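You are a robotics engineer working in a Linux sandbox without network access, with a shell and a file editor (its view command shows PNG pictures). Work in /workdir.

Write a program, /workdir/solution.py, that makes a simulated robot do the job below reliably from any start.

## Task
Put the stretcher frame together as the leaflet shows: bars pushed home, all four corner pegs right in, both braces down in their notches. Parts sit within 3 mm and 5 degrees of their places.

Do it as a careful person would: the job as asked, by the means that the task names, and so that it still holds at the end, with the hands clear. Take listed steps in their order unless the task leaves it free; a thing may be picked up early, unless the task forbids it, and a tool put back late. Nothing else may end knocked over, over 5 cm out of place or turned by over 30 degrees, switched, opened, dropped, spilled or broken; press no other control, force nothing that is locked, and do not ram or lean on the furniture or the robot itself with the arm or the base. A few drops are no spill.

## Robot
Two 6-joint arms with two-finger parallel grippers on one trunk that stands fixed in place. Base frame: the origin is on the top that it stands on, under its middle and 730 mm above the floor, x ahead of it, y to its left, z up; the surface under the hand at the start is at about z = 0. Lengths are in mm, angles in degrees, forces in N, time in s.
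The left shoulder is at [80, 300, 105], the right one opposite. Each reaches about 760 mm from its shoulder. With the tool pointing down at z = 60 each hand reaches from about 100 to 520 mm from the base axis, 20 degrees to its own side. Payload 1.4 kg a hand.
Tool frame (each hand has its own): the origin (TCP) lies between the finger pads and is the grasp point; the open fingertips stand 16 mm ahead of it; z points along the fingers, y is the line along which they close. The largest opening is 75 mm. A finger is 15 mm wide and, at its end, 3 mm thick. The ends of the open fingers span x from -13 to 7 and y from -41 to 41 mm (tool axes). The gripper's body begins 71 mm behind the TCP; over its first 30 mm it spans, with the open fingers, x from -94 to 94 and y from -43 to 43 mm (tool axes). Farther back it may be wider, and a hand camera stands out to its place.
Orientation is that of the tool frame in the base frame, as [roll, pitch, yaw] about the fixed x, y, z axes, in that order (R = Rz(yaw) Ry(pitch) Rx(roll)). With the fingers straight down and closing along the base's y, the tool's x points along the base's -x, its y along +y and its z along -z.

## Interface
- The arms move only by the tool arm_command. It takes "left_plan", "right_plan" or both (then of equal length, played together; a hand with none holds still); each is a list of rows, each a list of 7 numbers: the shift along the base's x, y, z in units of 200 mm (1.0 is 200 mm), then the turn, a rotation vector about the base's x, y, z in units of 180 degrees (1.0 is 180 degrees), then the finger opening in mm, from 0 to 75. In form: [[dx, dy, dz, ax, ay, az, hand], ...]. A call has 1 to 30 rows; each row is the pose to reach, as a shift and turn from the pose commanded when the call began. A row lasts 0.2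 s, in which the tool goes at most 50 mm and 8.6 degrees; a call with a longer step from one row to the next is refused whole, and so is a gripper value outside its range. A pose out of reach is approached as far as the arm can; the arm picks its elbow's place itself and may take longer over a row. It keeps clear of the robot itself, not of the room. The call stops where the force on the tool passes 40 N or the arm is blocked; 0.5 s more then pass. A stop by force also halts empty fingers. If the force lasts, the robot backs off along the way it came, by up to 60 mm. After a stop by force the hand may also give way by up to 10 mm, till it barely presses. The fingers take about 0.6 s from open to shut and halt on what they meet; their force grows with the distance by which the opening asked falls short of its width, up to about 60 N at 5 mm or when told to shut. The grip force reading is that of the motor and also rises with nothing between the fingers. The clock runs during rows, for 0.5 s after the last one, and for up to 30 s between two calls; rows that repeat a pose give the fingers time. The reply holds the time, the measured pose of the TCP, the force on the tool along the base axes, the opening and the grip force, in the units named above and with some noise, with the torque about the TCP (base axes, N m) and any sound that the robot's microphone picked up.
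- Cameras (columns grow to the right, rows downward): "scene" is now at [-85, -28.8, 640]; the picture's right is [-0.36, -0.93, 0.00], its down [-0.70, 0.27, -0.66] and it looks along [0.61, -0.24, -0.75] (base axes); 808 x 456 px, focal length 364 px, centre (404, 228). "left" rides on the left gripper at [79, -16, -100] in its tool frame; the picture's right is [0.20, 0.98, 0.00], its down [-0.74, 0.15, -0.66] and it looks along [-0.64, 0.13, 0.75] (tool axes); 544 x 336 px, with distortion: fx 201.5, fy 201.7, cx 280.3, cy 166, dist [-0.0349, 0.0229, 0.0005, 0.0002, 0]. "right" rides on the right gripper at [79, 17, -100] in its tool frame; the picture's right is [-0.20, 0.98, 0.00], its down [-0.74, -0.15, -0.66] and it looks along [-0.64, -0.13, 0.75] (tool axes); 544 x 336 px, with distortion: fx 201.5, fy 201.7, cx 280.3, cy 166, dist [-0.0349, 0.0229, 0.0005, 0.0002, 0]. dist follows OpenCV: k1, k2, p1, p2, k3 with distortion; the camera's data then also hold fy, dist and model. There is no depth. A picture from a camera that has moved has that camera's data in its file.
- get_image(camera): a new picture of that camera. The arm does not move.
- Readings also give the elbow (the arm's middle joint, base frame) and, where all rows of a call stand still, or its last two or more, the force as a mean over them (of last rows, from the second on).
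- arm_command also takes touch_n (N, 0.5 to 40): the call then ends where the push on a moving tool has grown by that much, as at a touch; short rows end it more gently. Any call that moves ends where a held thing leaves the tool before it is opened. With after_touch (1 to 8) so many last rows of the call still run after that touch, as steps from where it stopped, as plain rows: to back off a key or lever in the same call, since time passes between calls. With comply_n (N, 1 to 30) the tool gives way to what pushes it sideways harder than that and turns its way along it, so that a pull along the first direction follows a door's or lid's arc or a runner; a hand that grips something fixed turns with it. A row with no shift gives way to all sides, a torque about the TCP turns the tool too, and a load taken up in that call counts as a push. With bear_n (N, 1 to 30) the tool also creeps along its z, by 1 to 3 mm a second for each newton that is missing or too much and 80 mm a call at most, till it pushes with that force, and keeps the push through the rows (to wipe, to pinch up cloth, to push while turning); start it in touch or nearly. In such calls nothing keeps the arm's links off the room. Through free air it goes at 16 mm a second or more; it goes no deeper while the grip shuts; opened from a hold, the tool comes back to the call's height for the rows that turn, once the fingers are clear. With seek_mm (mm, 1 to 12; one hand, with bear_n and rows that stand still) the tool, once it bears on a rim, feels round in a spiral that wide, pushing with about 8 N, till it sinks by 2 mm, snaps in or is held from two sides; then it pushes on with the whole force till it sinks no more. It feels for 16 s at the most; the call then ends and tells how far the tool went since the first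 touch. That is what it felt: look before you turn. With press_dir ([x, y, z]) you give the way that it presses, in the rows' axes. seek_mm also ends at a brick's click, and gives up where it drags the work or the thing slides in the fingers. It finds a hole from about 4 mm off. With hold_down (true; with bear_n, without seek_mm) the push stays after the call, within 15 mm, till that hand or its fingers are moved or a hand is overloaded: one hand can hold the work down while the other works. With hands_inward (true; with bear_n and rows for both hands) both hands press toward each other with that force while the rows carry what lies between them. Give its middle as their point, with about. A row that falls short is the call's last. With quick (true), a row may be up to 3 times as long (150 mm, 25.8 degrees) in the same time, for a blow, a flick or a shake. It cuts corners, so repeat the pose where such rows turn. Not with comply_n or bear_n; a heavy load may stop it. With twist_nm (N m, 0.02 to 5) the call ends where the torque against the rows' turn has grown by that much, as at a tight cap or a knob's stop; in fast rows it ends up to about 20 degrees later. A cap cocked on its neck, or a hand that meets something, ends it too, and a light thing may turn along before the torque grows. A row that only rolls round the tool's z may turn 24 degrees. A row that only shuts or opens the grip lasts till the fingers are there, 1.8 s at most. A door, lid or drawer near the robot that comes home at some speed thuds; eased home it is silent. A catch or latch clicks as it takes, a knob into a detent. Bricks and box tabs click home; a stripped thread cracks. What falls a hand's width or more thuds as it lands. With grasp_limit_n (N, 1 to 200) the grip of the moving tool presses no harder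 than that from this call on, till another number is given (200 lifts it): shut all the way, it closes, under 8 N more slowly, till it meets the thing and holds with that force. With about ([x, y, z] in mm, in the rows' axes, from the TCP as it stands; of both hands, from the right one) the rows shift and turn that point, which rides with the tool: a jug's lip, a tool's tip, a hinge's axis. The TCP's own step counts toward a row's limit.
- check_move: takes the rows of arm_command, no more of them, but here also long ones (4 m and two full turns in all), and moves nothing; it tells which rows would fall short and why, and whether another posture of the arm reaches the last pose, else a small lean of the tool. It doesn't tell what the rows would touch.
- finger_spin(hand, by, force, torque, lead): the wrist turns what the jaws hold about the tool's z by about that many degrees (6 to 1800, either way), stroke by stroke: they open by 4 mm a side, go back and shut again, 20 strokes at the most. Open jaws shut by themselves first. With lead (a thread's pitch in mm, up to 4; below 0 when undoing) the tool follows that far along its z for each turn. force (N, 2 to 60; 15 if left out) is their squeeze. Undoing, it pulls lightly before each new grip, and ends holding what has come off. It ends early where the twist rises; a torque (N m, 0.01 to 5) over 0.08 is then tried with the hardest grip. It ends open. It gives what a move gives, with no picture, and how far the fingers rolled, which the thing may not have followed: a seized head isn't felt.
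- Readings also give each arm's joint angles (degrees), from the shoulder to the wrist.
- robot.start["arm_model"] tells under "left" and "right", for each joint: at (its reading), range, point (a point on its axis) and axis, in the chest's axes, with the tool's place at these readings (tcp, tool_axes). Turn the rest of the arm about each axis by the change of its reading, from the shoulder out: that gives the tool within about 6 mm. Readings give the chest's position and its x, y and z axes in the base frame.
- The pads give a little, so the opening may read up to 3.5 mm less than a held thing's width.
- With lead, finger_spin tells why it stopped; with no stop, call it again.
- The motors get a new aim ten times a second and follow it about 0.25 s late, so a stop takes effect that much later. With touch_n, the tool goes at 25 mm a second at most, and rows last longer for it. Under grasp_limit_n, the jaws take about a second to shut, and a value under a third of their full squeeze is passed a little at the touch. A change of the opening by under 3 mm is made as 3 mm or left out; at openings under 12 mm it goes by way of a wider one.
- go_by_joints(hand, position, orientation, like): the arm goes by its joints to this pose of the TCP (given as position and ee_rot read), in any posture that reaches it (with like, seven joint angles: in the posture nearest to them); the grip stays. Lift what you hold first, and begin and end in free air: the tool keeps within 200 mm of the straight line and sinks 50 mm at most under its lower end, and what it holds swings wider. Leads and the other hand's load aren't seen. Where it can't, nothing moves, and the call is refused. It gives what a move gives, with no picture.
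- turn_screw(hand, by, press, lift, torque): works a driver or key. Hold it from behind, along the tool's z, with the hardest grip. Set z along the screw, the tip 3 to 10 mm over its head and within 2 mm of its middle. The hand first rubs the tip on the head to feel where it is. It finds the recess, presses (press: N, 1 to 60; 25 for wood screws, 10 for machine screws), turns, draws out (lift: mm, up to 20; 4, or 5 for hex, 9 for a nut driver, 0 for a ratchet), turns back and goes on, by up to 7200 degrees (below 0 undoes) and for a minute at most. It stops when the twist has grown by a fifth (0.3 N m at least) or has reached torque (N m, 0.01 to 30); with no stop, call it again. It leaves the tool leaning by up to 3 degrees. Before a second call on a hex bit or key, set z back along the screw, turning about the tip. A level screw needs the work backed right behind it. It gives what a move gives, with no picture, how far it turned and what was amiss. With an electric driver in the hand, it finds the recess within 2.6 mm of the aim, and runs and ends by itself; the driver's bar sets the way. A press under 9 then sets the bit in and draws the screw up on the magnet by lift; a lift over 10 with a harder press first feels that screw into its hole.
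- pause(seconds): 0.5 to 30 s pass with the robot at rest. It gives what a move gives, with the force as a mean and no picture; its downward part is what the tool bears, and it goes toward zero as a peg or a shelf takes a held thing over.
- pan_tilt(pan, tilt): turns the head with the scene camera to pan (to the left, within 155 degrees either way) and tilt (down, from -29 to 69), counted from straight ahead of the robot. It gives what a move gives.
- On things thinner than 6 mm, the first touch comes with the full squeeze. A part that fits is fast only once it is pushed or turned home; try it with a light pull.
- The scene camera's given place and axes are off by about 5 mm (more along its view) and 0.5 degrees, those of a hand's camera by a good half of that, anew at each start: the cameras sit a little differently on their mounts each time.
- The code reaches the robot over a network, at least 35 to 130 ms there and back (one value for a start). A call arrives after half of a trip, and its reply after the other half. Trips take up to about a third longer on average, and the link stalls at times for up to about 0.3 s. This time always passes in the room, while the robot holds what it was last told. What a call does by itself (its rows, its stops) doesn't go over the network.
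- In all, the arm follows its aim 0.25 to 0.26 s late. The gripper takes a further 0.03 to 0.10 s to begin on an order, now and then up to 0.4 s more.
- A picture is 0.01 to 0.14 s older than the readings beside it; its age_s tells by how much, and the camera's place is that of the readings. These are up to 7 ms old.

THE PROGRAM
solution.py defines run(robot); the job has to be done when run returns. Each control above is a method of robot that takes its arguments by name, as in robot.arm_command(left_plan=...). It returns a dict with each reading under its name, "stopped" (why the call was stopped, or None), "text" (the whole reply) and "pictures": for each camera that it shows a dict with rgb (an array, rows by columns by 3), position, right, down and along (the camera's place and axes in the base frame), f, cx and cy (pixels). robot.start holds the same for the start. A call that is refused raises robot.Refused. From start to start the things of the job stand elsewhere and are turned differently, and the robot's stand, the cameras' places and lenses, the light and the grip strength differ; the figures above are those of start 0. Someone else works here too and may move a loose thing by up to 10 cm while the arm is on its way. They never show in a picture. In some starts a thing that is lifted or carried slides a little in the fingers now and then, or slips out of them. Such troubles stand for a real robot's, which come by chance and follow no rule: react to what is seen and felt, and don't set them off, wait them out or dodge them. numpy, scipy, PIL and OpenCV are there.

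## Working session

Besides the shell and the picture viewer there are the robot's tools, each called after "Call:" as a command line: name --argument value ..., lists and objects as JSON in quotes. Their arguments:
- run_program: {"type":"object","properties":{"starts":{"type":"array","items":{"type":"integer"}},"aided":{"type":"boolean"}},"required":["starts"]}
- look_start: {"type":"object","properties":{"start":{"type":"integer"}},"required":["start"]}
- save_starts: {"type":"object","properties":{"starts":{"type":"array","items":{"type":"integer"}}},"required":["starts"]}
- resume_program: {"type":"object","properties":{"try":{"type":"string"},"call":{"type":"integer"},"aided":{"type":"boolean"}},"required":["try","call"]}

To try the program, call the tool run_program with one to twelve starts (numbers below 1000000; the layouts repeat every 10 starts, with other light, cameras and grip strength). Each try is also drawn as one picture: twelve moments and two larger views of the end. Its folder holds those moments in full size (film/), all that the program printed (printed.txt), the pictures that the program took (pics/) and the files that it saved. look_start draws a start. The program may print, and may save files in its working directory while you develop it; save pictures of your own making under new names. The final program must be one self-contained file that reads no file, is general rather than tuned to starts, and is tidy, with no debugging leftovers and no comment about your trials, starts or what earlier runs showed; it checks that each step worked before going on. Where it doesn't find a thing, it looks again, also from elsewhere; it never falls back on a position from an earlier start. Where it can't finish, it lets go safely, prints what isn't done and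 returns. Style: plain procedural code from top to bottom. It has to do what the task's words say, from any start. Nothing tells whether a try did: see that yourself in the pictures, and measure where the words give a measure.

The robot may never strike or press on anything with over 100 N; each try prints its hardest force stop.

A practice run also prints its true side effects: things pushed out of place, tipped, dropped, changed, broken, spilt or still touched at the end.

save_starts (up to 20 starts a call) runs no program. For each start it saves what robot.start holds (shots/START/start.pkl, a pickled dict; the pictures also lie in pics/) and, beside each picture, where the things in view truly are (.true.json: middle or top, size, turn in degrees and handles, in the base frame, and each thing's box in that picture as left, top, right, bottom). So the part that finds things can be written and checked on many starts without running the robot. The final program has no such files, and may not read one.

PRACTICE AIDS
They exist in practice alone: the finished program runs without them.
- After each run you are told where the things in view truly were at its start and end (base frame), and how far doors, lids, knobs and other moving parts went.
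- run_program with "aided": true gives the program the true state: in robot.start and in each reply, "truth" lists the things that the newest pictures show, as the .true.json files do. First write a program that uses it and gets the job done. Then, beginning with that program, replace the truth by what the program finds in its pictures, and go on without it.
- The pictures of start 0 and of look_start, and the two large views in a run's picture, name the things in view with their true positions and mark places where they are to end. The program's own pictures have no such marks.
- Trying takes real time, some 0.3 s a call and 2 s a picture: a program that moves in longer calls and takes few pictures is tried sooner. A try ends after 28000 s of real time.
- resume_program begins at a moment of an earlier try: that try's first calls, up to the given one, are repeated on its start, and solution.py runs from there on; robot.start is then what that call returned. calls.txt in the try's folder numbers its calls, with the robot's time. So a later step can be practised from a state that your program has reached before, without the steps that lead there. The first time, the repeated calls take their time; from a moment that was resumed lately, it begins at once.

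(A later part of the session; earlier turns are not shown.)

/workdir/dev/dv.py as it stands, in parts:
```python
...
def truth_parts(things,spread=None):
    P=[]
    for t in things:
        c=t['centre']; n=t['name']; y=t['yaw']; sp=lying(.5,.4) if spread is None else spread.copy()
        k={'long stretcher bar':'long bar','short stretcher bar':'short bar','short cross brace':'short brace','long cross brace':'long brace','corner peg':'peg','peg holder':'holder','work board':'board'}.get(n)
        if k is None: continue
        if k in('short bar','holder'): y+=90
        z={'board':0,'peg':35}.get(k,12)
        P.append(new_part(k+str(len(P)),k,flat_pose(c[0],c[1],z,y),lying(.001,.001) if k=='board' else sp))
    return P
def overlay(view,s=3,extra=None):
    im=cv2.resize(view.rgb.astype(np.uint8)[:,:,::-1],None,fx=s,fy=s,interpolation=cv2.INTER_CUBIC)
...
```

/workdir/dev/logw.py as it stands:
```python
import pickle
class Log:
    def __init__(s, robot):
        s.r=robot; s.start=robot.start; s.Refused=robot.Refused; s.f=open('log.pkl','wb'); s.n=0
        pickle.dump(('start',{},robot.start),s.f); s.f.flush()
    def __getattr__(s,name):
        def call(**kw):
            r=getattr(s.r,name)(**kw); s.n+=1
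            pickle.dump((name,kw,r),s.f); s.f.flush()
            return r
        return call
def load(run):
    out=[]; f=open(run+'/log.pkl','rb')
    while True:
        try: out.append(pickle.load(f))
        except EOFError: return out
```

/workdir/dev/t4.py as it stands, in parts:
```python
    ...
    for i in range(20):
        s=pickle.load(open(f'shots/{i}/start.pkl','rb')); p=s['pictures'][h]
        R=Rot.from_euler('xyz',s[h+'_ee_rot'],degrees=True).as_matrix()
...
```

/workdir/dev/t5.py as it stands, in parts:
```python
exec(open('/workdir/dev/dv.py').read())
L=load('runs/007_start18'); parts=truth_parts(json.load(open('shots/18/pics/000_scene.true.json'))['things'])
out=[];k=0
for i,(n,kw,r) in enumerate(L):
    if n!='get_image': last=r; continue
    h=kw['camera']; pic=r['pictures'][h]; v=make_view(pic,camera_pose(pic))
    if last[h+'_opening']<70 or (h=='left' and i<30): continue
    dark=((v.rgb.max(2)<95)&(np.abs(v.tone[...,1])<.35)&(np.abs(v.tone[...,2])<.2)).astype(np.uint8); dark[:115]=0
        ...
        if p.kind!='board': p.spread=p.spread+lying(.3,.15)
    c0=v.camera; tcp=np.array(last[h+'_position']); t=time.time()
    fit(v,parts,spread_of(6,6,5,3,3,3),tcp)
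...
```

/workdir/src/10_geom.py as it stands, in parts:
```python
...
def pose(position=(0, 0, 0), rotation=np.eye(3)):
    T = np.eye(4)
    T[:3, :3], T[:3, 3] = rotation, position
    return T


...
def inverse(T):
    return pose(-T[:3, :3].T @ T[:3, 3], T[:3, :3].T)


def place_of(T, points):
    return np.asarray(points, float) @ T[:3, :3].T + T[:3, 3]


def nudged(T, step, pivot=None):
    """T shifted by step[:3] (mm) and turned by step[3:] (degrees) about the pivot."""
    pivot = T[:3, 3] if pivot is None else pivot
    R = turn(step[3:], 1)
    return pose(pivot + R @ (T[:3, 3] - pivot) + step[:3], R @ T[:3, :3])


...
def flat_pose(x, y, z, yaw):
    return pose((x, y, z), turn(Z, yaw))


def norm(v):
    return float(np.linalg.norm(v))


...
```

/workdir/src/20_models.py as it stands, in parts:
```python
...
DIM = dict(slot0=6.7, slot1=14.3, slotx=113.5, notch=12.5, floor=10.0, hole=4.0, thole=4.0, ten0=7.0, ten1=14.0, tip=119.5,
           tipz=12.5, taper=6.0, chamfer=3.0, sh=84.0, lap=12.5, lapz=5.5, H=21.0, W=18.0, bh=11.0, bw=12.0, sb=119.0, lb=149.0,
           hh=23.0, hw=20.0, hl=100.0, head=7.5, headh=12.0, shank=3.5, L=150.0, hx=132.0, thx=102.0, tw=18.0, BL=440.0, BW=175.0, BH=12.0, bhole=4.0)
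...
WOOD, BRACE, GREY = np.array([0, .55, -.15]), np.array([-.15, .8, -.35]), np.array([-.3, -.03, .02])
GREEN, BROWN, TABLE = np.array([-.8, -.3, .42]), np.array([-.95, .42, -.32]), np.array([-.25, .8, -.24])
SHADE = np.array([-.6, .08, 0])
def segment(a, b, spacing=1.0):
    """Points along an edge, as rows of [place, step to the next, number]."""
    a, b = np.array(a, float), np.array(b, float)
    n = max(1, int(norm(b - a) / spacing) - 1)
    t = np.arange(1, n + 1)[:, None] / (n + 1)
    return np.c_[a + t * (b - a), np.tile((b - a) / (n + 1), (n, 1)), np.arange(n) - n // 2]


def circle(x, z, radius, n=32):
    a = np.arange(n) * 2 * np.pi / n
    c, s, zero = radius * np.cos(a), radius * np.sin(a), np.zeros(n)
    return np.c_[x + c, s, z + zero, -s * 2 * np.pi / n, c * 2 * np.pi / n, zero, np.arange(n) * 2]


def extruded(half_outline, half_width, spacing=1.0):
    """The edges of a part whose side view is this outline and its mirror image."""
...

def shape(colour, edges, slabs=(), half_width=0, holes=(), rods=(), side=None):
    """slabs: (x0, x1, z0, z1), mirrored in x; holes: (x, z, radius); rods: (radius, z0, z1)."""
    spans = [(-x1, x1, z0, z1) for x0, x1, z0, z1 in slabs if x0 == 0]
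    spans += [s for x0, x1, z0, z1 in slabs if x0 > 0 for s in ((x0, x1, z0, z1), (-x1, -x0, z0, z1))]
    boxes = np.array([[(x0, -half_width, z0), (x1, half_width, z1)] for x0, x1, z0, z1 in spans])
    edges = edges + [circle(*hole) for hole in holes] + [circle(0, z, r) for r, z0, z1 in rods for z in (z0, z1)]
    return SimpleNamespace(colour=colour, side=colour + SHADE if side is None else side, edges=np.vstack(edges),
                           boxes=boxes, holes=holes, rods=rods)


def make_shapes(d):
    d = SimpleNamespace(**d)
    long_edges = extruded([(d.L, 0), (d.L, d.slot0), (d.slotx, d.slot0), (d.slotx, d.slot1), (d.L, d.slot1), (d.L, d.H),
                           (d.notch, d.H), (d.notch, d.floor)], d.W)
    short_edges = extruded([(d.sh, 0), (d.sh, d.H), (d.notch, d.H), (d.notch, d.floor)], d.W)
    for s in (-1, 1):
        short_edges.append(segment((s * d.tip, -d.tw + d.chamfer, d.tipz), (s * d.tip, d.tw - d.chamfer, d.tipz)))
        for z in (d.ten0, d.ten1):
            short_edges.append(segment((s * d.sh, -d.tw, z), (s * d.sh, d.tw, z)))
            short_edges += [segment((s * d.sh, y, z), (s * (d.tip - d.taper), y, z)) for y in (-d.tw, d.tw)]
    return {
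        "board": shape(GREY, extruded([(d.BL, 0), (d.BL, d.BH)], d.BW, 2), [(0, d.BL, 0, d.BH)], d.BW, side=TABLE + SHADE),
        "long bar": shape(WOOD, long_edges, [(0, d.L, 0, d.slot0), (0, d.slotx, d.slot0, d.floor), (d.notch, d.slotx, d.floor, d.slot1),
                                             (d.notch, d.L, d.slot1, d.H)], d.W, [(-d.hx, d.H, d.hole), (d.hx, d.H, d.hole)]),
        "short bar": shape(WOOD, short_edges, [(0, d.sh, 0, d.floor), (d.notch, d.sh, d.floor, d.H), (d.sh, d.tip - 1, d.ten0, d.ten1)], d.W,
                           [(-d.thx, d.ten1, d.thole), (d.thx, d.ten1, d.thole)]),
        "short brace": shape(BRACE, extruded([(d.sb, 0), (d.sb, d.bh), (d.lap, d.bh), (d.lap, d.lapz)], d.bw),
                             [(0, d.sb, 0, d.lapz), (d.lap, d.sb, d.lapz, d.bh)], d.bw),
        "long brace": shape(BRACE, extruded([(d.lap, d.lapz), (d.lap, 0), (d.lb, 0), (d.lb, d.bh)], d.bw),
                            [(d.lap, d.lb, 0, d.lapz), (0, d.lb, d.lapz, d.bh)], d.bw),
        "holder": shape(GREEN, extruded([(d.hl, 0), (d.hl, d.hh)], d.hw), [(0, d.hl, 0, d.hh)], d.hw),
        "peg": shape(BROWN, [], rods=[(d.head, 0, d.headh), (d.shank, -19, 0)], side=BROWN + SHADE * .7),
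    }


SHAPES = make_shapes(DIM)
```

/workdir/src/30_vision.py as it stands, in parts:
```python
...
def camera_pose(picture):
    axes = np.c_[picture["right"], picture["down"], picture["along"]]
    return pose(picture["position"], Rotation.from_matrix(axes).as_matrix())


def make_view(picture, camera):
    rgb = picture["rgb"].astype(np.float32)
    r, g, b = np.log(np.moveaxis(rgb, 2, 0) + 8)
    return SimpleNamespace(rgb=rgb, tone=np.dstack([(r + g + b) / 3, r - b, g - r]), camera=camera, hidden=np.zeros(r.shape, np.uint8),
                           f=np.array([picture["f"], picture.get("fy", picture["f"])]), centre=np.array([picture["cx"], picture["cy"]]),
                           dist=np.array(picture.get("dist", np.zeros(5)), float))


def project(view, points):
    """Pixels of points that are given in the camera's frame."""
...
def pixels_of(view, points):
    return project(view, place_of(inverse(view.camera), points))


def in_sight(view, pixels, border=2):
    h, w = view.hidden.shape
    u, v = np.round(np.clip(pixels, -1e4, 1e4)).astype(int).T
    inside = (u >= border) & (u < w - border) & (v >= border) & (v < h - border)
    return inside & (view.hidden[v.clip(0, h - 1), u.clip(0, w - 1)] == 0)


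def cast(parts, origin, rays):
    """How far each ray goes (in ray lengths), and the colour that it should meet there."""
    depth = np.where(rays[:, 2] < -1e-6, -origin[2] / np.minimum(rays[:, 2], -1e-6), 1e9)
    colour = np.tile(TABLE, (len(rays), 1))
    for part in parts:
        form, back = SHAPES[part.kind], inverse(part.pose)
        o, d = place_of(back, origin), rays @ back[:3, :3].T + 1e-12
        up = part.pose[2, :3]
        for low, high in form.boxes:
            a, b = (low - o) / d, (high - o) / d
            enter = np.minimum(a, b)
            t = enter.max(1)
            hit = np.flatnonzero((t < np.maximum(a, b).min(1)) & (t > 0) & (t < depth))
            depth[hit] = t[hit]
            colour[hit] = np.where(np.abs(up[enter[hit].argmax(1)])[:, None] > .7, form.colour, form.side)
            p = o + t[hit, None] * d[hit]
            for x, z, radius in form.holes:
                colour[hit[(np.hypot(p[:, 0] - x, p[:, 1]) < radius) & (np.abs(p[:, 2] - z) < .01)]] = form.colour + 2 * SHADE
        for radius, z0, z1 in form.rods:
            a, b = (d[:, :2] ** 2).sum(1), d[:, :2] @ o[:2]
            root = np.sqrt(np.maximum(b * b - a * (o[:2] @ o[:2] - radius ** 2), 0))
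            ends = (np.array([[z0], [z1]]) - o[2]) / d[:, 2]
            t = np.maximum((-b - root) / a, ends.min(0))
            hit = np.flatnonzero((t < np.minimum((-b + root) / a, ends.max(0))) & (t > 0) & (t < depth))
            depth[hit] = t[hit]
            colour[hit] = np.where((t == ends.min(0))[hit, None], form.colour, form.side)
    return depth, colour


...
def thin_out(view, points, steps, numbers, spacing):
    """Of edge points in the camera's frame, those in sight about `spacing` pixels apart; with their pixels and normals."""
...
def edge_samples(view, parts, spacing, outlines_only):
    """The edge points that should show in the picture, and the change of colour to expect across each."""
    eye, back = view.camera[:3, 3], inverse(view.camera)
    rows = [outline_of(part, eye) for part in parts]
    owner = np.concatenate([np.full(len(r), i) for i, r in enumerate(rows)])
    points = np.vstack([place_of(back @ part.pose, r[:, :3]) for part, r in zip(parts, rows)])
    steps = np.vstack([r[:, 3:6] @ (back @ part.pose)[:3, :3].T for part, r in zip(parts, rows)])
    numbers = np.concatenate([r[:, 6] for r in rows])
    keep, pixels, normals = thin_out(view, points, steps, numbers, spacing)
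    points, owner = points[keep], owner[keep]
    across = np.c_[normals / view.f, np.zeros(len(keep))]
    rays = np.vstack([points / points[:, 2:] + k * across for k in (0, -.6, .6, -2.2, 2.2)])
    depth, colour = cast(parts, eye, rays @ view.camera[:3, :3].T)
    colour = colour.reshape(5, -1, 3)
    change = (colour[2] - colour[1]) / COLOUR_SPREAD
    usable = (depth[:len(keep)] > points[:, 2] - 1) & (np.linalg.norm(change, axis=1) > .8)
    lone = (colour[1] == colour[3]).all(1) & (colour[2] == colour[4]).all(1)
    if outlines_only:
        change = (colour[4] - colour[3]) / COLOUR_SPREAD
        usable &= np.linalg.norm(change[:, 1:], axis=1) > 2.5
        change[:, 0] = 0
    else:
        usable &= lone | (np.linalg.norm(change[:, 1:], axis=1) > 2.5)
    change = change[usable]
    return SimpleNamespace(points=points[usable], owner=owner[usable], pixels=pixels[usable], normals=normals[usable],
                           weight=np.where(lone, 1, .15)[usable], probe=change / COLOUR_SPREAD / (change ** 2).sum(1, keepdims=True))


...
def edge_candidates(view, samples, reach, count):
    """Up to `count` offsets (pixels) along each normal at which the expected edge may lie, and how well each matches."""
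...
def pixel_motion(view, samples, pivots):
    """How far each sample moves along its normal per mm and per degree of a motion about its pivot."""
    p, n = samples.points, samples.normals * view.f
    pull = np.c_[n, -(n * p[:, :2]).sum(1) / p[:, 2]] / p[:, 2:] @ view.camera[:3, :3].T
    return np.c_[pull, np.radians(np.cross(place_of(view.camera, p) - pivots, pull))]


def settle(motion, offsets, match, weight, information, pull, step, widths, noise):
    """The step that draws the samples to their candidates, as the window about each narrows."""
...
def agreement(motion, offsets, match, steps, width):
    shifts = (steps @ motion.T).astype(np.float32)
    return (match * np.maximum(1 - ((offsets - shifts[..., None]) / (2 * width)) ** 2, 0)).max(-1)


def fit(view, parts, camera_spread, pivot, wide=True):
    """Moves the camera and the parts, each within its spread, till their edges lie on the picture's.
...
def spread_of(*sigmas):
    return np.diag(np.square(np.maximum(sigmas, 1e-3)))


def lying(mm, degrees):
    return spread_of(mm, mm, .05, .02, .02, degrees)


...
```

View /workdir/tmp/m0.png

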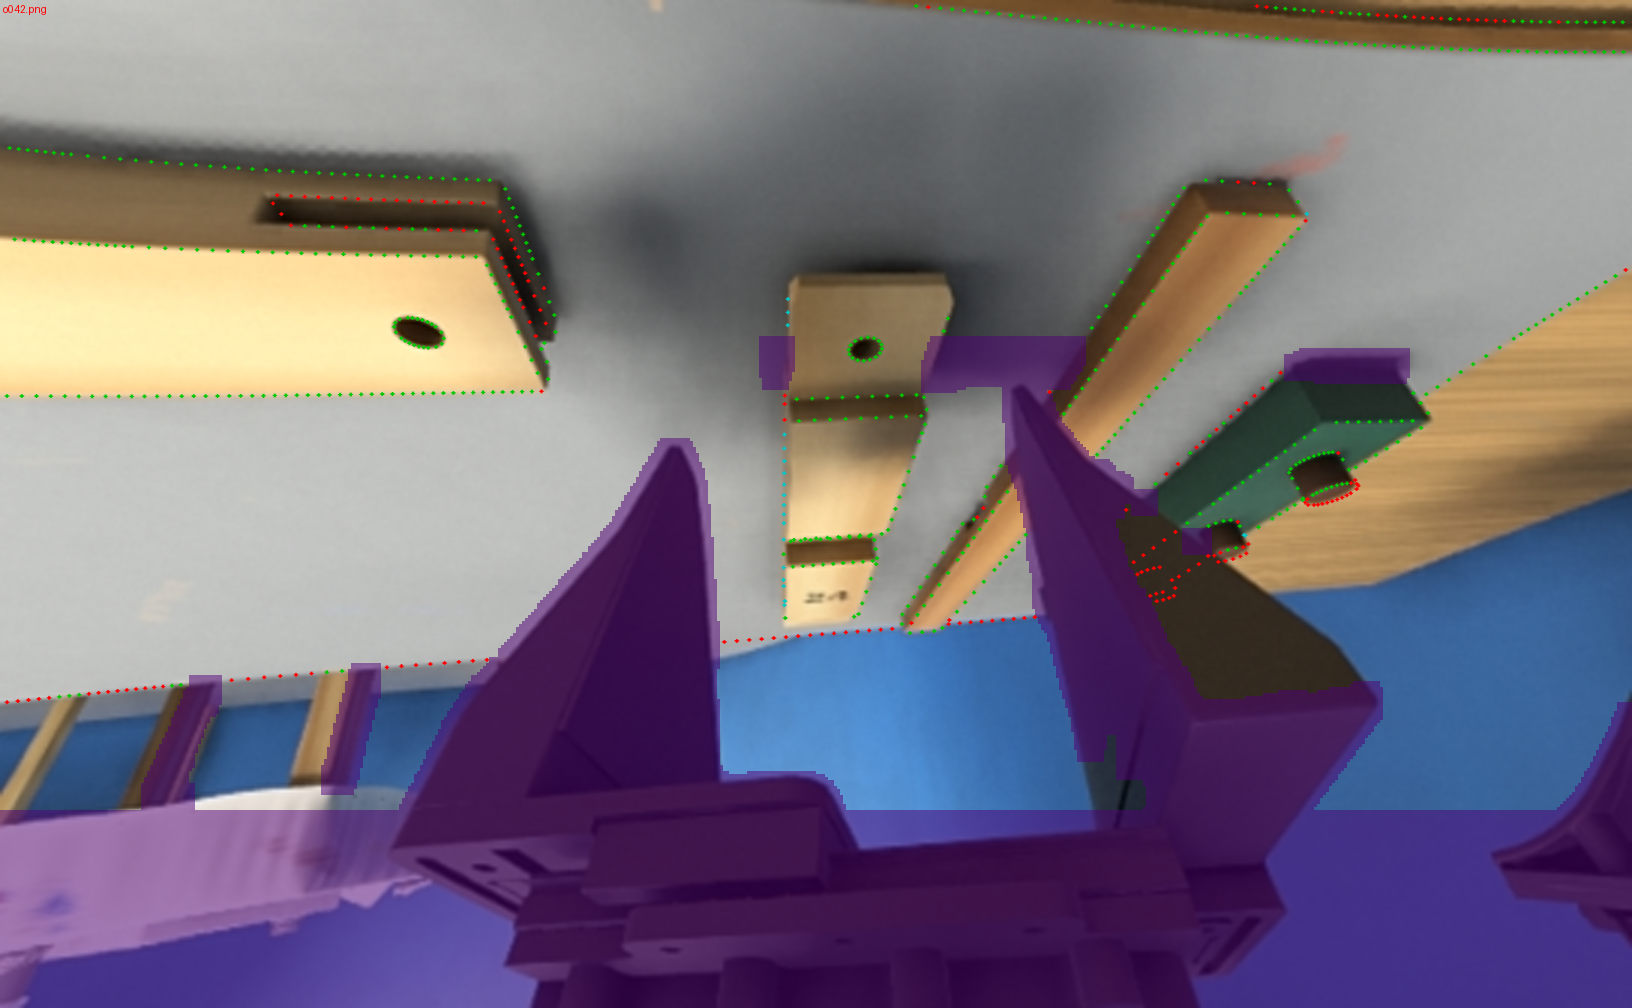

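View /workdir/tmp/m1.png

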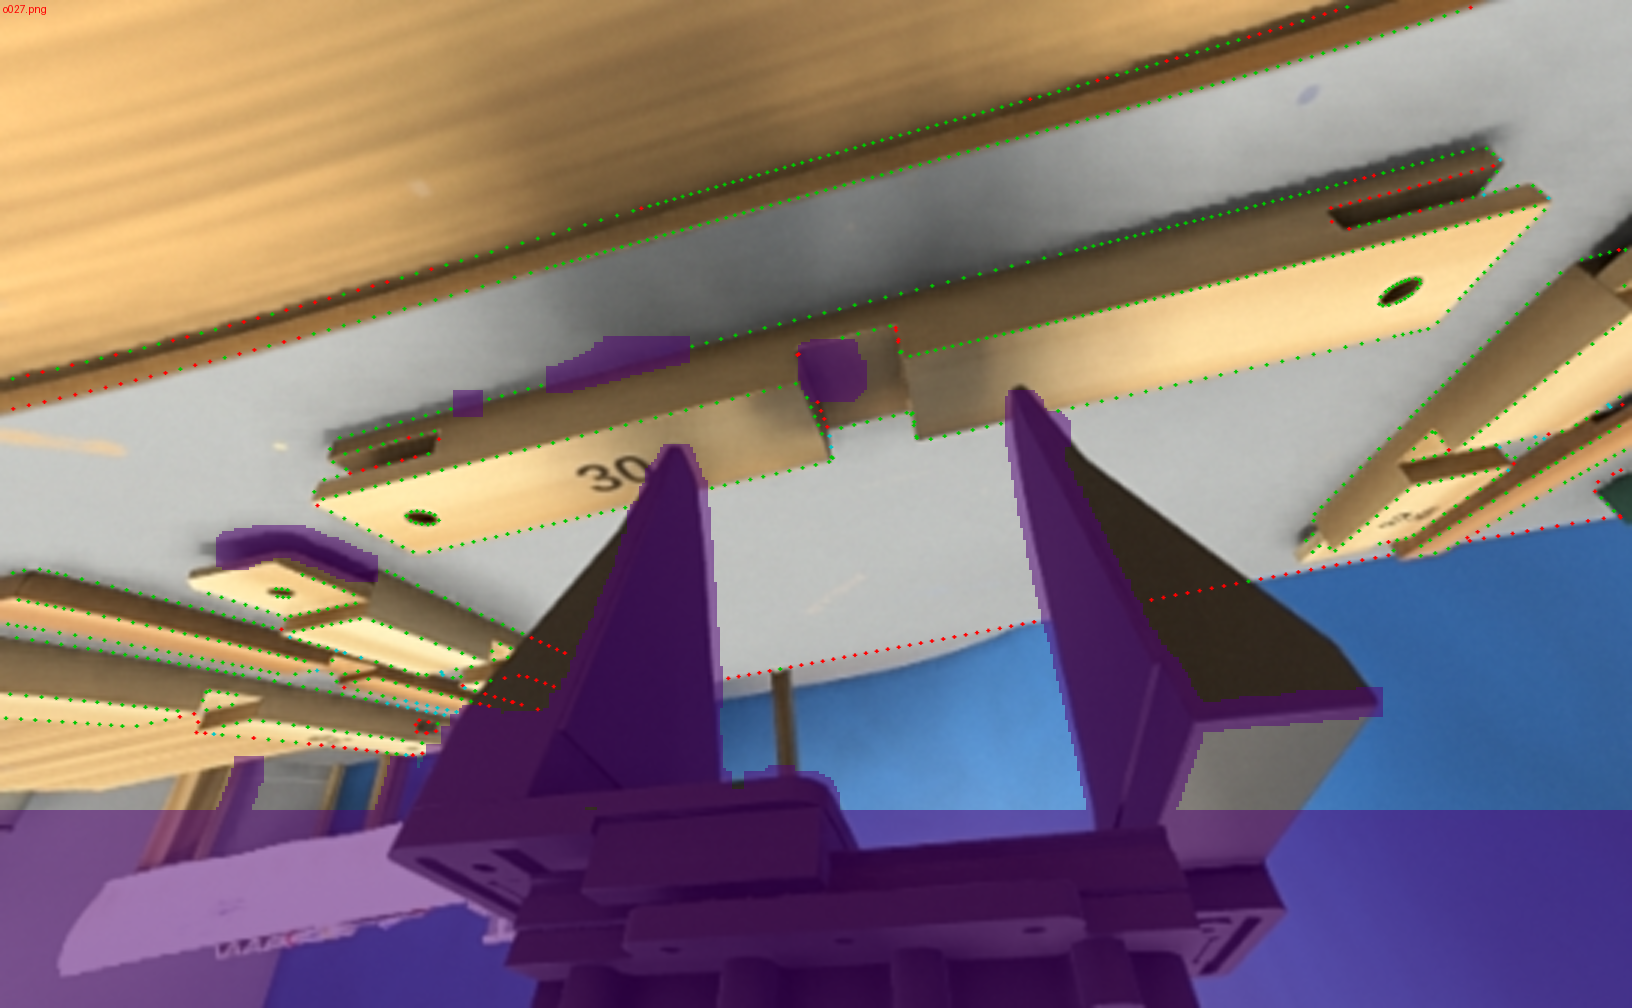

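```bash
cd /workdir; cat > src/35_fingers.py <<'EOF'

# ---------------------------------------------------------------- the fingers in their own camera's picture
# Points of a finger: x and z of the tool frame, y outward from its pad.

FINGER = np.array([(6.5, 26, -52), (6.5, 7.3, -13), (6.5, 3, 15), (6.5, 0, 15), (-5, 0, 15), (-45, 0, -45)], float)
FINGER_ROOT = np.array([(6.5, 26, -52), (6.5, 26, -71), (6.5, 0, -71), (-55, 0, -60), (-55, 26, -71)], float)
GRIPPER_BODY = np.array([(x, y, z) for x, z in ((9, -63), (9, -110), (-60, -62), (-60, -110)) for y in (-45, 45)], float)


def finger_points(points, side, opening):
    return (points + (0, opening / 2, 0)) * (1, side, 1)


def hide_gripper(view, mount, opening, margin=5):
    """Marks the pixels that the gripper covers."""
    blocks = [finger_points(p, side, opening) for side in (-1, 1) for p in (FINGER[1:], np.vstack([FINGER[:2], FINGER[-1:], FINGER_ROOT]))]
    for block in blocks + [GRIPPER_BODY]:
        corners = project(view, place_of(inverse(mount), block))
        cv2.fillConvexPoly(view.hidden, cv2.convexHull(np.round(corners * 8).astype(np.int32)), 1, shift=3)
    view.hidden = cv2.dilate(view.hidden, np.ones((margin, margin)))


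def finger_samples(view, opening):
    """Points of the fingers' outline, where the picture should go from dark to light."""
    back, rows, inner = inverse(view.camera), [], []
    for side in (-1, 1):
        corners = finger_points(FINGER, side, opening)
        pad_shows = side * view.camera[1, 3] < opening / 2 - 3
        for i in (0, 1, 2, 3, 4) if pad_shows else (0, 1, 2):
            rows.append(segment(corners[i], corners[i + 1], .5))
            inner.append(np.tile(finger_points(np.array([0, 3, -10.]), side, opening), (len(rows[-1]), 1)))
    rows, inner = np.vstack(rows), np.vstack(inner)
    points = place_of(back, rows[:, :3])
    keep, pixels, normals = thin_out(view, points, rows[:, 3:6] @ back[:3, :3].T, rows[:, 6], 2)
    normals *= np.sign(((pixels - pixels_of(view, inner[keep])) * normals).sum(1, keepdims=True))
    keep, pixels, normals = (a[pixels[:, 1] < view.centre[1] + 75] for a in (keep, pixels, normals))
    return SimpleNamespace(points=points[keep], pixels=pixels, normals=normals, probe=np.tile([1.2, 0, 0], (len(keep), 1)))


def fit_mount(picture, mount, opening):
    """Where the camera truly sits on the gripper, and the share of the fingers' outline that bears this out."""
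    view, moved = make_view(picture, mount), np.zeros(6)
    prior = np.linalg.inv(spread_of(3, 3, 3, .35, .35, .35))
    for reach, widths in ((16, (10, 7, 5, 3, 2)), (5, (2, 1.5, 1)), (3, (1, .7, .7))):
        samples = finger_samples(view, opening)
        offsets, match = edge_candidates(view, samples, reach, 2)
        motion = -pixel_motion(view, samples, view.camera[:3, 3])
        step, _ = settle(motion, offsets, match, 1, prior, -prior @ moved, np.zeros(6), widths, .7)
        view.camera = nudged(view.camera, step)
        moved += step
    fit_mount.debug = (view, samples, offsets, match, motion, step)
    return view.camera, (agreement(motion, offsets, match, step, .6) > .3).mean()

EOF
cat > dev/t6.py <<'EOF'
exec(open('/workdir/dev/dv.py').read())
def tool(r,h): return pose(r[h+'_position'],Rotation.from_euler('xyz',r[h+'_ee_rot'],degrees=True).as_matrix())
groups=[]
for i in range(20):
    s=pickle.load(open(f'shots/{i}/start.pkl','rb'))
    for h in ('left','right'):
        if i not in (4,18): groups.append((inverse(tool(s,h))@camera_pose(s['pictures'][h]),[(s['pictures'][h],75.)]))
for run in ('runs/007_start4','runs/007_start18'):
    L=load(run); G={h:(inverse(tool(L[0][2],h))@camera_pose(L[0][2]['pictures'][h]),[]) for h in ('left','right')}
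    for n,kw,r in L[1:20]:
        if n!='get_image': last=r; continue
        h=kw['camera']
        if last[h+'_opening']>10: G[h][1].append((r['pictures'][h],last[h+'_opening']))
    groups+=list(G.values())
free=[(0,1),(1,1),(1,2),(2,1),(2,2),(4,0),(5,0),(4,2),'x']
def setp(F,k,e):
    if k=='x': F[:4,0]+=e
    else:
        F[k]+=e
        if k==(2,2): F[3,2]+=e
FINGER[:]+=np.random.default_rng(0).uniform(-.05,.05,FINGER.shape)*(FINGER!=0)
for it in range(5):
    H=np.eye(len(free))*.05;g=np.zeros(len(free));sh=[];ms=[]
    for m0,pics in groups:
        m=fit_mount(pics[-1][0],m0,pics[-1][1])[0]; ms.append(gap(m,m0))
        JJ=[];rr=[];ww=[]
        for pic,op in pics:
            v=make_view(pic,m); S=finger_samples(v,op); off,match=edge_candidates(v,S,3,1)
            J=[]
            for k in free:
                setp(FINGER,k,1e-3); S2=finger_samples(v,op); setp(FINGER,k,-1e-3)
                J.append(((S2.pixels-S.pixels)*S.normals).sum(1)/1e-3 if len(S2.pixels)==len(S.pixels) else np.nan*off[:,0])
            J=np.c_[np.array(J).T,-pixel_motion(v,S,m[:3,3])]
            if np.isnan(J).any() or np.abs(J).max()>100: continue
            JJ.append(J);rr.append(off[:,0]);ww.append(match[:,0]/(1+off[:,0]**2)); sh.append(np.median(np.abs(off[:,0])))
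        if not JJ: continue
        J=np.vstack(JJ);r=np.concatenate(rr);w=np.concatenate(ww); n=len(free)
        N=J.T@(J*w[:,None]); b=J.T@(w*r); P=np.linalg.inv(spread_of(2,2,2,.3,.3,.3)); N[n:,n:]+=P; b[n:]-=P@gap(m,m0)
        K=N[:n,n:]@np.linalg.inv(N[n:,n:]); H+=N[:n,:n]-K@N[n:,:n]; g+=b[:n]-K@b[n:]
    d=np.linalg.solve(H,g)
    for k,e in zip(free,d): setp(FINGER,k,e)
    print(d,np.mean(sh),len(sh),np.mean(ms,0),np.std(ms,0))
print(FINGER)
for m0,pics in groups[-4:]:
    for pic,op in pics:
        m,s=fit_mount(pic,m0,op); print(op,gap(m,m0),round(s,2))
ims=[]
for m0,pics in groups[-2:]:
    m,s=fit_mount(pics[0][0],m0,pics[0][1])
    for pic,op in (pics[0],pics[-2]):
        v=make_view(pic,m); S=finger_samples(v,op); hide_gripper(v,m,op); v.rgb=255*(v.rgb/255)**.6; im=overlay(v,2)
        for p in S.pixels: cv2.circle(im,tuple(np.round(((p+.5)*2-.5)*8).astype(int)),6,(0,255,0),-1,cv2.LINE_AA,3)
        ims.append(im[200:,180:980])
cv2.imwrite('tmp/m0.png',np.vstack([np.hstack(ims[:2]),np.hstack(ims[2:])]))
EOF
python3 dev/t6.py
```

```text
[-2.53 -0.33  0.82 -0.74 -0.52  0.17 -2.82  1.63  1.6 ] 0.4659971845227145 54 [ 1.89  0.05  0.87 -0.1  -1.41  0.01] [2.35 2.41 2.56 0.71 0.19 0.67]
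[-0.27 -0.13 -0.18 -0.19 -0.02 -0.28  0.42 -0.32  0.37] 0.24130872287185987 54 [-0.1  -0.1   0.52 -0.14  0.11 -0.04] [2.39 1.74 2.5  0.29 0.17 0.61]
[-0.05 -0.02 -0.05 -0.06  0.09 -0.24  0.17 -0.2   0.07] 0.23975750220635386 54 [ 0.05 -0.11  0.45 -0.14  0.14 -0.04] [2.38 1.67 2.51 0.25 0.17 0.59]
[-0.01 -0.   -0.02 -0.02  0.03 -0.12  0.05 -0.13  0.01] 0.2406764637104773 54 [ 0.07 -0.11  0.44 -0.14  0.14 -0.05] [2.39 1.66 2.51 0.25 0.17 0.58]
[-0.03 -0.02 -0.03 -0.02 -0.02 -0.   -0.    0.04  0.02] 0.23528447647326972 53 [ 0.08 -0.12  0.42 -0.14  0.14 -0.05] [2.39 1.65 2.51 0.25 0.17 0.57]
[[  8.59  23.08 -52.05]
 [  8.52   6.82 -12.42]
 [  8.58   2.01  14.57]
 [  8.62   0.    14.52]
 [ -5.44   0.    16.05]
 [-47.22   0.   -45.  ]]
55.1 [ 0.85  0.29 -1.35  0.1   0.58 -0.91] 0.93
36.0 [-0.41  1.34  0.41  0.27  0.7  -0.64] 0.93
14.9 [-1.21  4.07  1.6   0.53  0.63  0.82] 0.98
74.9 [ 1.42  0.3  -1.93  0.02  0.49 -0.76] 0.97
74.9 [ 1.77 -2.41  2.2  -0.3   0.06  0.66] 0.99
55.1 [ 1.38 -2.53  2.49 -0.38  0.16  0.72] 0.98
36.0 [ 0.15 -3.3   4.11 -0.48  0.29  0.52] 0.93
14.9 [-1.19 -5.56  5.88 -0.6   0.28 -0.71] 0.97
74.9 [ 1.77 -2.41  2.2  -0.3   0.06  0.66] 1.0
55.1 [ 1.54 -1.   -1.32 -0.13  0.5  -0.85] 0.95
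36.0 [ 1.4   1.05 -0.74  0.1   0.46  0.09] 0.99
15.1 [-0.08  2.12  1.2   0.17  0.51  0.57] 0.98
74.9 [ 1.97 -0.9  -1.79 -0.17  0.45 -0.68] 0.97
74.9 [ 0.43 -0.05  2.19  0.06  0.07  0.45] 1.0
55.1 [ 0.05 -0.33  2.56 -0.01  0.16  0.43] 0.97
36.0 [-0.43 -1.79  3.41 -0.14  0.17 -0.24] 0.99
15.1 [-1.8  -2.88  4.98 -0.23  0.26 -0.76] 0.98
74.9 [ 0.42 -0.05  2.19  0.06  0.07  0.45] 1.0
```

View /workdir/tmp/m0.png

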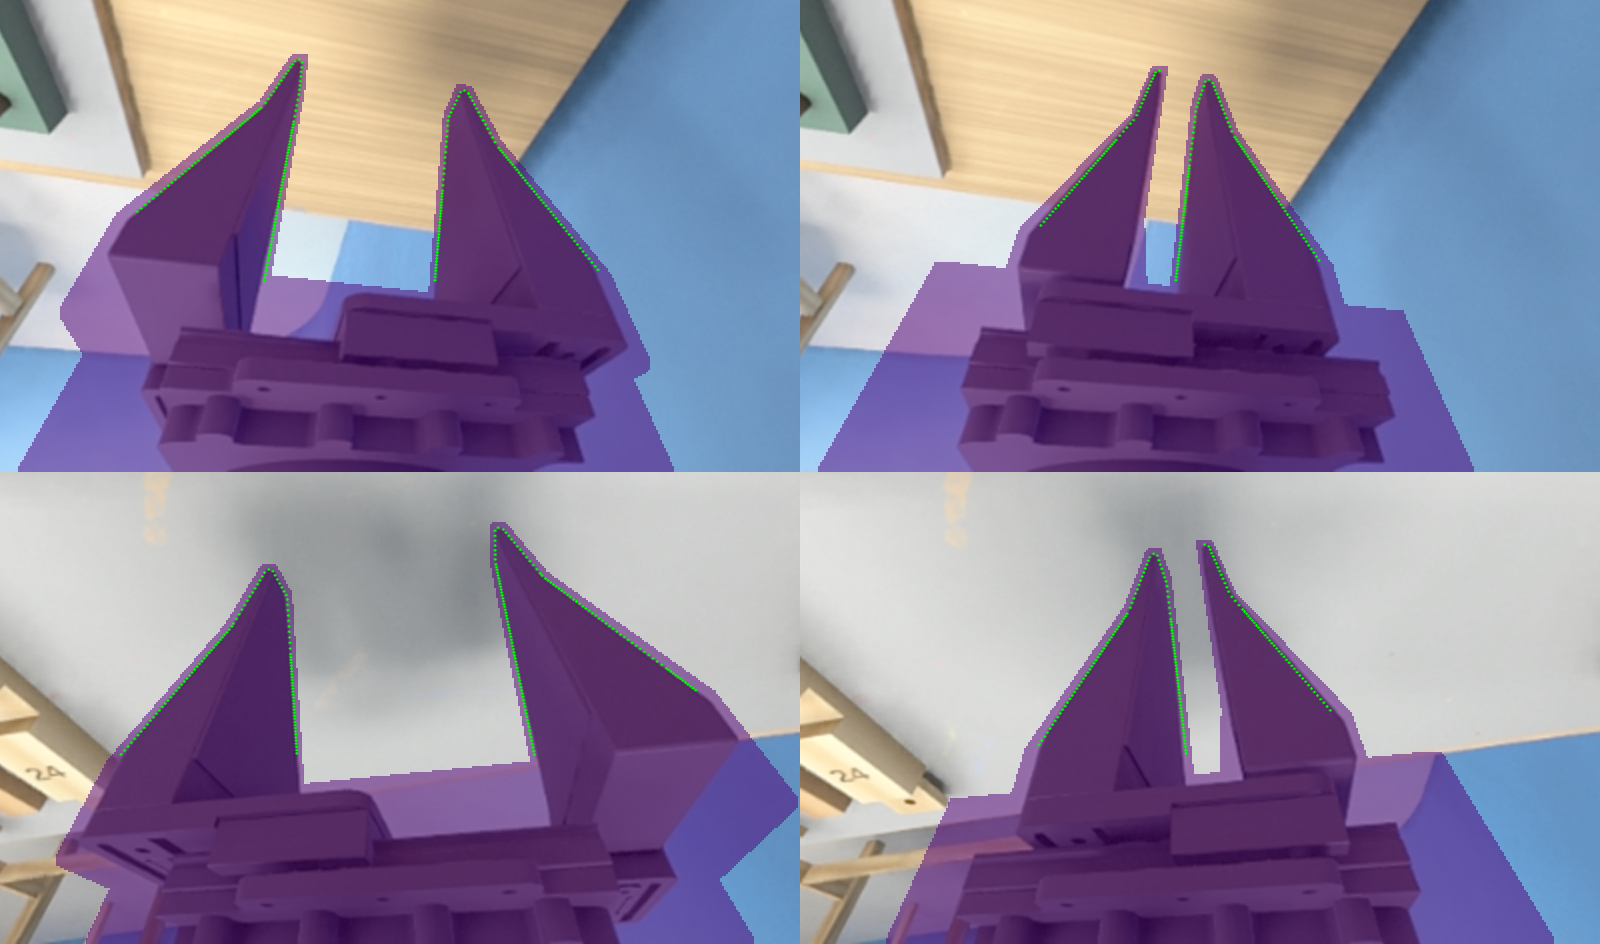

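```bash
cd /workdir; sed -i "s/^free=.*/free=[(0,1),(1,1),(1,2),(2,1),(2,2),(4,0),(5,0),(4,2),'x',(5,1),(4,1),(3,1),(0,0),(1,0)]/; s/range(5):/range(9):/; s/H=np.eye(len(free))\*.05/H=np.eye(len(free))*.5/" dev/t6.py; python3 dev/t6.py | tail -27
```

```text
[-0.   -0.    0.    0.   -0.   -0.    0.01 -0.01 -0.    0.   -0.    0.    0.    0.  ] 0.10032605564382863 54 [-0.02 -0.19  0.05 -0.15 -0.01 -0.08] [2.47 1.45 2.58 0.2  0.16 0.15]
[ 0.04  0.02  0.04  0.01  0.04 -0.01 -0.04  0.03 -0.01  0.01  0.01  0.01 -0.02 -0.01] 0.09989695257485984 52 [-0.02 -0.19  0.05 -0.15 -0.01 -0.08] [2.47 1.45 2.58 0.2  0.16 0.15]
[-0.05 -0.01 -0.06 -0.01 -0.05  0.02  0.15 -0.06  0.03 -0.01 -0.   -0.    0.03  0.01] 0.10149840670014292 51 [-0.02 -0.19  0.06 -0.15 -0.   -0.08] [2.47 1.44 2.58 0.2  0.16 0.15]
[[  6.62  24.58 -52.05]
 [  7.18   7.27 -11.72]
 [  6.6    2.8   15.74]
 [  6.63   0.15  15.69]
 [ -5.52  -0.36  14.31]
 [-59.19   2.79 -45.  ]]
55.1 [ 1.64  1.25 -2.51  0.15  0.25 -0.22] 0.99
36.0 [ 1.32  1.44 -1.83  0.18  0.22 -0.19] 0.99
14.9 [ 0.89  1.84 -1.26  0.29  0.2  -0.08] 0.99
74.9 [ 1.37  1.28 -2.38  0.15  0.33 -0.21] 0.99
74.9 [ 1.68 -3.37  1.9  -0.43 -0.11  0.14] 1.0
55.1 [ 2.06 -3.48  1.55 -0.44 -0.16  0.06] 1.0
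36.0 [ 1.98 -3.61  1.86 -0.4  -0.21 -0.02] 0.97
14.9 [ 0.98 -3.53  3.26 -0.38 -0.2   0.12] 0.99
74.9 [ 1.67 -3.34  1.89 -0.44 -0.11  0.16] 1.0
55.1 [ 2.27 -0.08 -2.43 -0.07  0.21 -0.16] 1.0
36.0 [ 2.12 -0.03 -2.08 -0.05  0.17 -0.18] 0.99
15.1 [ 1.93 -0.18 -1.55 -0.1   0.11 -0.29] 0.99
74.9 [ 1.95  0.1  -2.22 -0.04  0.29 -0.12] 0.99
74.9 [ 0.37 -1.11  1.84 -0.08 -0.09 -0.13] 1.0
55.1 [ 0.75 -1.16  1.55 -0.07 -0.16 -0.2 ] 0.98
36.0 [ 0.43 -0.83  2.11  0.   -0.19 -0.03] 0.99
15.1 [ 0.36 -0.79  2.31  0.02 -0.21  0.01] 0.99
74.9 [ 0.37 -1.12  1.83 -0.08 -0.08 -0.13] 1.0
```

```bash
cd /workdir; python3 - <<'EOF'
import re
f='src/35_fingers.py'; s=open(f).read()
s=re.sub(r"FINGER = .*","FINGER = np.array([(6.6, 24.6, -52), (7.2, 7.3, -11.7), (6.6, 2.8, 15.7), (6.6, .1, 15.7), (-5.5, -.35, 14.3), (-59.2, 2.8, -45)])",s)
s=re.sub(r"FINGER_ROOT = .*","FINGER_ROOT = np.array([(7, 26, -52), (7, 24, -71), (7, 2, -71), (-59, 2, -71), (-59, 24, -71)])",s)
s=s.replace("((9, -63), (9, -110), (-60, -62), (-60, -110))","((6, -63), (6, -110), (-60, -66), (-60, -110))")
s=s.replace("    fit_mount.debug = (view, samples, offsets, match, motion, step)\n","")
open(f,'w').write(s)
f='src/20_models.py'; s=open(f).read()
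s=s.replace('''def shape(colour, edges, slabs=(), half_width=0, holes=(), rods=(), side=None):
    """slabs: (x0, x1, z0, z1), mirrored in x; holes: (x, z, radius); rods: (radius, z0, z1)."""
    spans = [(-x1, x1, z0, z1) for x0, x1, z0, z1 in slabs if x0 == 0]
    spans += [s for x0, x1, z0, z1 in slabs if x0 > 0 for s in ((x0, x1, z0, z1), (-x1, -x0, z0, z1))]
    boxes = np.array([[(x0, -half_width, z0), (x1, half_width, z1)] for x0, x1, z0, z1 in spans])
''','''def shape(colour, edges, slabs=(), holes=(), rods=(), side=None, slot=None):
    """slabs: (x0, x1, half width, z0, z1), mirrored in x, as is the shaded slot; holes: (x, z, radius); rods: (radius, z0, z1)."""
    boxes = np.array([[(a, -y, z0), (b, y, z1)] for x0, x1, y, z0, z1 in slabs
                      for a, b in (((x0, x1), (-x1, -x0)) if x0 else ((-x1, x1),))])
''').replace("boxes=boxes, holes=holes, rods=rods)","boxes=boxes, holes=holes, rods=rods, slot=slot)")
i=s.index('    return {\n'); j=s.index('SHAPES =')
s=s[:i]+'''    return {
        "board": shape(GREY, extruded([(d.BL, 0), (d.BL, d.BH)], d.BW, 2), [(0, d.BL, d.BW, 0, d.BH)], side=TABLE + SHADE),
        "long bar": shape(WOOD, long_edges, [(0, d.L, d.W, 0, d.slot0), (0, d.slotx, d.W, d.slot0, d.floor), (d.notch, d.slotx, d.W, d.floor, d.slot1),
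                                             (d.notch, d.L, d.W, d.slot1, d.H)], [(-d.hx, d.H, d.hole), (d.hx, d.H, d.hole)],
                          slot=(d.slotx - .1, d.L - .01, d.W - .01, d.slot0 - .01, d.slot1 + .01)),
        "short bar": shape(WOOD, short_edges, [(0, d.sh, d.W, 0, d.floor), (d.notch, d.sh, d.W, d.floor, d.H), (d.sh, d.tip - d.taper, d.tw, d.ten0, d.ten1),
                                               (d.sh, d.tip, d.tw - d.chamfer, d.H - d.tipz, d.tipz)],
                           [(-d.thx, d.ten1, d.thole), (d.thx, d.ten1, d.thole)]),
        "short brace": shape(BRACE, extruded([(d.sb, 0), (d.sb, d.bh), (d.lap, d.bh), (d.lap, d.lapz)], d.bw),
                             [(0, d.sb, d.bw, 0, d.lapz), (d.lap, d.sb, d.bw, d.lapz, d.bh)]),
        "long brace": shape(BRACE, extruded([(d.lap, d.lapz), (d.lap, 0), (d.lb, 0), (d.lb, d.bh)], d.bw),
                            [(d.lap, d.lb, d.bw, 0, d.lapz), (0, d.lb, d.bw, d.lapz, d.bh)]),
        "holder": shape(GREEN, extruded([(d.hl, 0), (d.hl, d.hh)], d.hw), [(0, d.hl, d.hw, 0, d.hh)]),
        "peg": shape(BROWN, [], rods=[(d.head, 0, d.headh), (d.shank, -19, 0)], side=BROWN + SHADE),
    }


'''+s[j:]
s=s.replace("        short_edges.append(segment((s * d.tip, -d.tw + d.chamfer, d.tipz), (s * d.tip, d.tw - d.chamfer, d.tipz)))\n","        short_edges += [segment((s * d.tip, -d.tw + d.chamfer, z), (s * d.tip, d.tw - d.chamfer, z)) for z in (d.tipz, d.H - d.tipz)]\n").replace("taper=6.0","taper=4.0")
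s=s.replace("n = max(1, int(norm(b - a) / spacing) - 1)","n = max(1, int(norm(b - a) / spacing + .123) - 1)")
open(f,'w').write(s)
f='src/30_vision.py'; s=open(f).read()
s=s.replace('''form.colour + 2 * SHADE
''','''form.colour + 2 * SHADE
            if form.slot:
                x0, x1, y, z0, z1 = form.slot
                colour[hit[((np.abs(p) > (x0, -1, z0)) & (np.abs(p) < (x1, y, z1))).all(1)]] = form.colour + 2 * SHADE
''')
s=s.replace("    if outlines_only:\n","    usable &= (place_of(view.camera, points)[:, 0] < parts[0].pose[0, 3] + 150) | (owner > 0)\n    if outlines_only:\n")
open(f,'w').write(s)
f='dev/dv.py'; s=open(f).read()
s=s.replace("    return P\n","    P.sort(key=lambda p:p.kind!='board')\n    return P\ndef tool(r,h): return pose(r[h+'_position'],Rotation.from_euler('xyz',r[h+'_ee_rot'],degrees=True).as_matrix())\n")
open(f,'w').write(s)
EOF
cat > dev/t7.py <<'EOF'
exec(open('/workdir/dev/dv.py').read())
import copy
views=[]; errs=[]
for st in (4,18):
    L=load(f'runs/007_start{st}'); parts=truth_parts(json.load(open(f'shots/{st}/pics/000_scene.true.json'))['things'])
    S=L[0][2]; M={h:fit_mount(S['pictures'][h],inverse(tool(S,h))@camera_pose(S['pictures'][h]),75)[0] for h in ('left','right')}
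    for i,(n,kw,r) in enumerate(L):
        if n!='get_image': last=r; continue
        h=kw['camera']; pic=r['pictures'][h]; T=tool(last,h); v=make_view(pic,T@M[h])
        if last[h+'_opening']<70 or (h=='left' and i<30): continue
        if i==63:
            parts[3].pose=flat_pose(*({4:(373,-560,12,175),18:(421,-551,12,190)}[st])); parts[3].spread=lying(1,1)
            if st==18: parts[5].pose=flat_pose(423,-601,12,-176); parts[5].spread=lying(1,1)
        hide_gripper(v,M[h],75)
        for p in parts[1:]: p.spread=p.spread+lying(.3,.15)
        fit(v,parts,spread_of(6,6,5,3,3,3),T[:3,3])
        views.append((v,copy.deepcopy(parts),T[:3,3])); errs.append((st,h,np.array(last[h+'_joint angles']),T,v.camera@inverse(M[h]),last))
pickle.dump(errs,open('tmp/errs.pkl','wb'))
keys=[k for k in DIM if k not in('L','taper','chamfer','shank','BH')]
for it in range(4):
    H=np.eye(len(keys))*2;g=np.zeros(len(keys)); allr=[]
    base=make_shapes(DIM); alt=[make_shapes({**DIM,k:DIM[k]+1e-4}) for k in keys]
    SHAPES.update(base)
    for v,parts,tcp in views:
        for p in parts[1:]: p.spread=lying(.5,.3)
        fit(v,parts,spread_of(2,2,2,1,1,1),tcp,False)
        S,off,match,motion,step,good=v.debug
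        r=off-(motion@step)[:,None]; b=np.argmin(np.abs(r)+100*(match<.2),1); r=r[np.arange(len(b)),b]; m=match[np.arange(len(b)),b]
        w=S.weight*m/(1+(r/.7)**2)*(np.abs(r)<2.5); allr+=list(r[w>.1])
        J=np.zeros((len(r),len(keys))); W=place_of(v.camera,S.points); pull=pixel_motion(v,S,tcp)[:,:3]
        for i,p in enumerate(parts):
            idx=np.flatnonzero(S.owner==i)
            if not len(idx): continue
            loc=place_of(inverse(p.pose),W[idx]); E=base[p.kind].edges[:,:3]
            dd=((loc[:,None]-E[None])**2).sum(2); nn=dd.argmin(1); ok=dd.min(1)<.5
            for k,a in enumerate(alt):
                E2=a[p.kind].edges[:,:3]
                if len(E2)!=len(E): continue
                J[idx,k]=(((E2-E)[nn]/1e-4)@p.pose[:3,:3].T*pull[idx]).sum(1)*ok
                if p.kind=='peg' and keys[k]=='head': J[idx[~ok],k]=((loc[~ok]*(1,1,0)/DIM['head'])@p.pose[:3,:3].T*pull[idx[~ok]]).sum(1)
        A=np.c_[J,motion]; N=A.T@(A*w[:,None]); bb=A.T@(w*r); n=len(keys)
        N[n:,n:]+=np.diag(np.concatenate([1/np.diag(lying(.001,.001))]+[1/np.diag(lying(1,.5))]*(len(parts)-1)+[np.full(6,.01)]))*.5
        K=N[:n,n:]@np.linalg.inv(N[n:,n:]); H+=N[:n,:n]-K@N[n:,:n]; g+=bb[:n]-K@bb[n:]
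    d=np.linalg.solve(H,g); sd=np.sqrt(np.diag(np.linalg.inv(H)))
    for k,e in zip(keys,d): DIM[k]+=e
    print(np.median(np.abs(allr)),np.abs(d).max())
print(', '.join(f'{k}={DIM[k]:.2f}({s:.2f})' for k,s in zip(keys,sd)))
from collections import defaultdict
C=defaultdict(list)
for v,parts,tcp in views:
    u=np.mgrid[4:540:4,4:330:4].reshape(2,-1).T.astype(float); u=u[in_sight(v,u)]
    K=np.array([[v.f[0],0,v.centre[0]],[0,v.f[1],v.centre[1]],[0,0,1]]); x=cv2.undistortPoints(u[:,None],K,v.dist)[:,0]
    d,c=cast(parts,v.camera[:3,3],np.c_[x,np.ones(len(x))]@v.camera[:3,:3].T); t=v.tone[u[:,1].astype(int),u[:,0].astype(int)]
    ref=np.median(t[(c==GREY).all(1)],0)
    for cc in np.unique(c,axis=0):
        m=(c==cc).all(1)&(d<250)
        if m.sum()>3: C[tuple(np.round(cc,2).tolist())].append(np.median(t[m],0)-ref)
for k,a in C.items(): print(np.array(k)-GREY,len(a),np.median(a,0),np.std(a,0))
EOF
python3 dev/t7.py
```

```text
0.21294232261310275 1.0740321525382377
0.1345389871079007 0.49814600344232557
0.12465090827838676 0.3556532267392716
0.12159819162748634 0.19188343562834193
slot0=7.18(0.05), slot1=13.90(0.05), slotx=114.03(0.12), notch=12.57(0.03), floor=9.42(0.04), hole=3.95(0.03), thole=3.62(0.03), ten0=6.66(0.08), ten1=13.41(0.04), tip=119.90(0.09), tipz=12.07(0.05), sh=83.95(0.07), lap=12.67(0.09), lapz=4.67(0.08), H=20.40(0.02), W=17.88(0.01), bh=10.06(0.04), bw=11.92(0.02), sb=119.32(0.13), lb=149.77(0.22), hh=21.30(0.07), hw=20.19(0.04), hl=101.28(0.20), head=7.17(0.03), headh=10.94(0.06), hx=132.14(0.05), thx=102.10(0.09), tw=17.83(0.03), BL=439.03(0.16), BW=174.79(0.09), bhole=4.00(0.71)
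[-0.45  0.91 -0.37] 58 [-0.95  0.7  -0.31] [0.23 0.14 0.05]
[-0.3   0.66 -0.17] 74 [-0.64  0.49 -0.19] [0.13 0.09 0.03]
[0. 0. 0.] 74 [-0.01  0.    0.  ] [0.03 0.   0.  ]
[ 0.15  0.83 -0.37] 62 [-0.1   0.68 -0.29] [0.21 0.08 0.04]
[ 0.3   0.58 -0.17] 74 [ 0.11  0.45 -0.16] [0.16 0.07 0.04]
[-0.9   0.74 -0.17] 49 [-1.26  0.61 -0.23] [0.25 0.16 0.05]
[-0.55  0.91 -0.26] 22 [-0.7   0.7  -0.28] [0.16 0.12 0.04]
[ 0.05  0.83 -0.26] 66 [-0.13  0.64 -0.23] [0.18 0.27 0.1 ]
[-1.25  0.53 -0.34] 25 [-1.47  0.53 -0.27] [0.17 0.1  0.07]
[-1.1  -0.19  0.4 ] 27 [-1.13 -0.17  0.32] [0.17 0.05 0.08]
[-0.5  -0.27  0.4 ] 27 [-0.76 -0.22  0.38] [0.19 0.06 0.07]
[-0.65  0.45 -0.34] 18 [-0.85  0.44 -0.28] [0.2  0.12 0.05]
```

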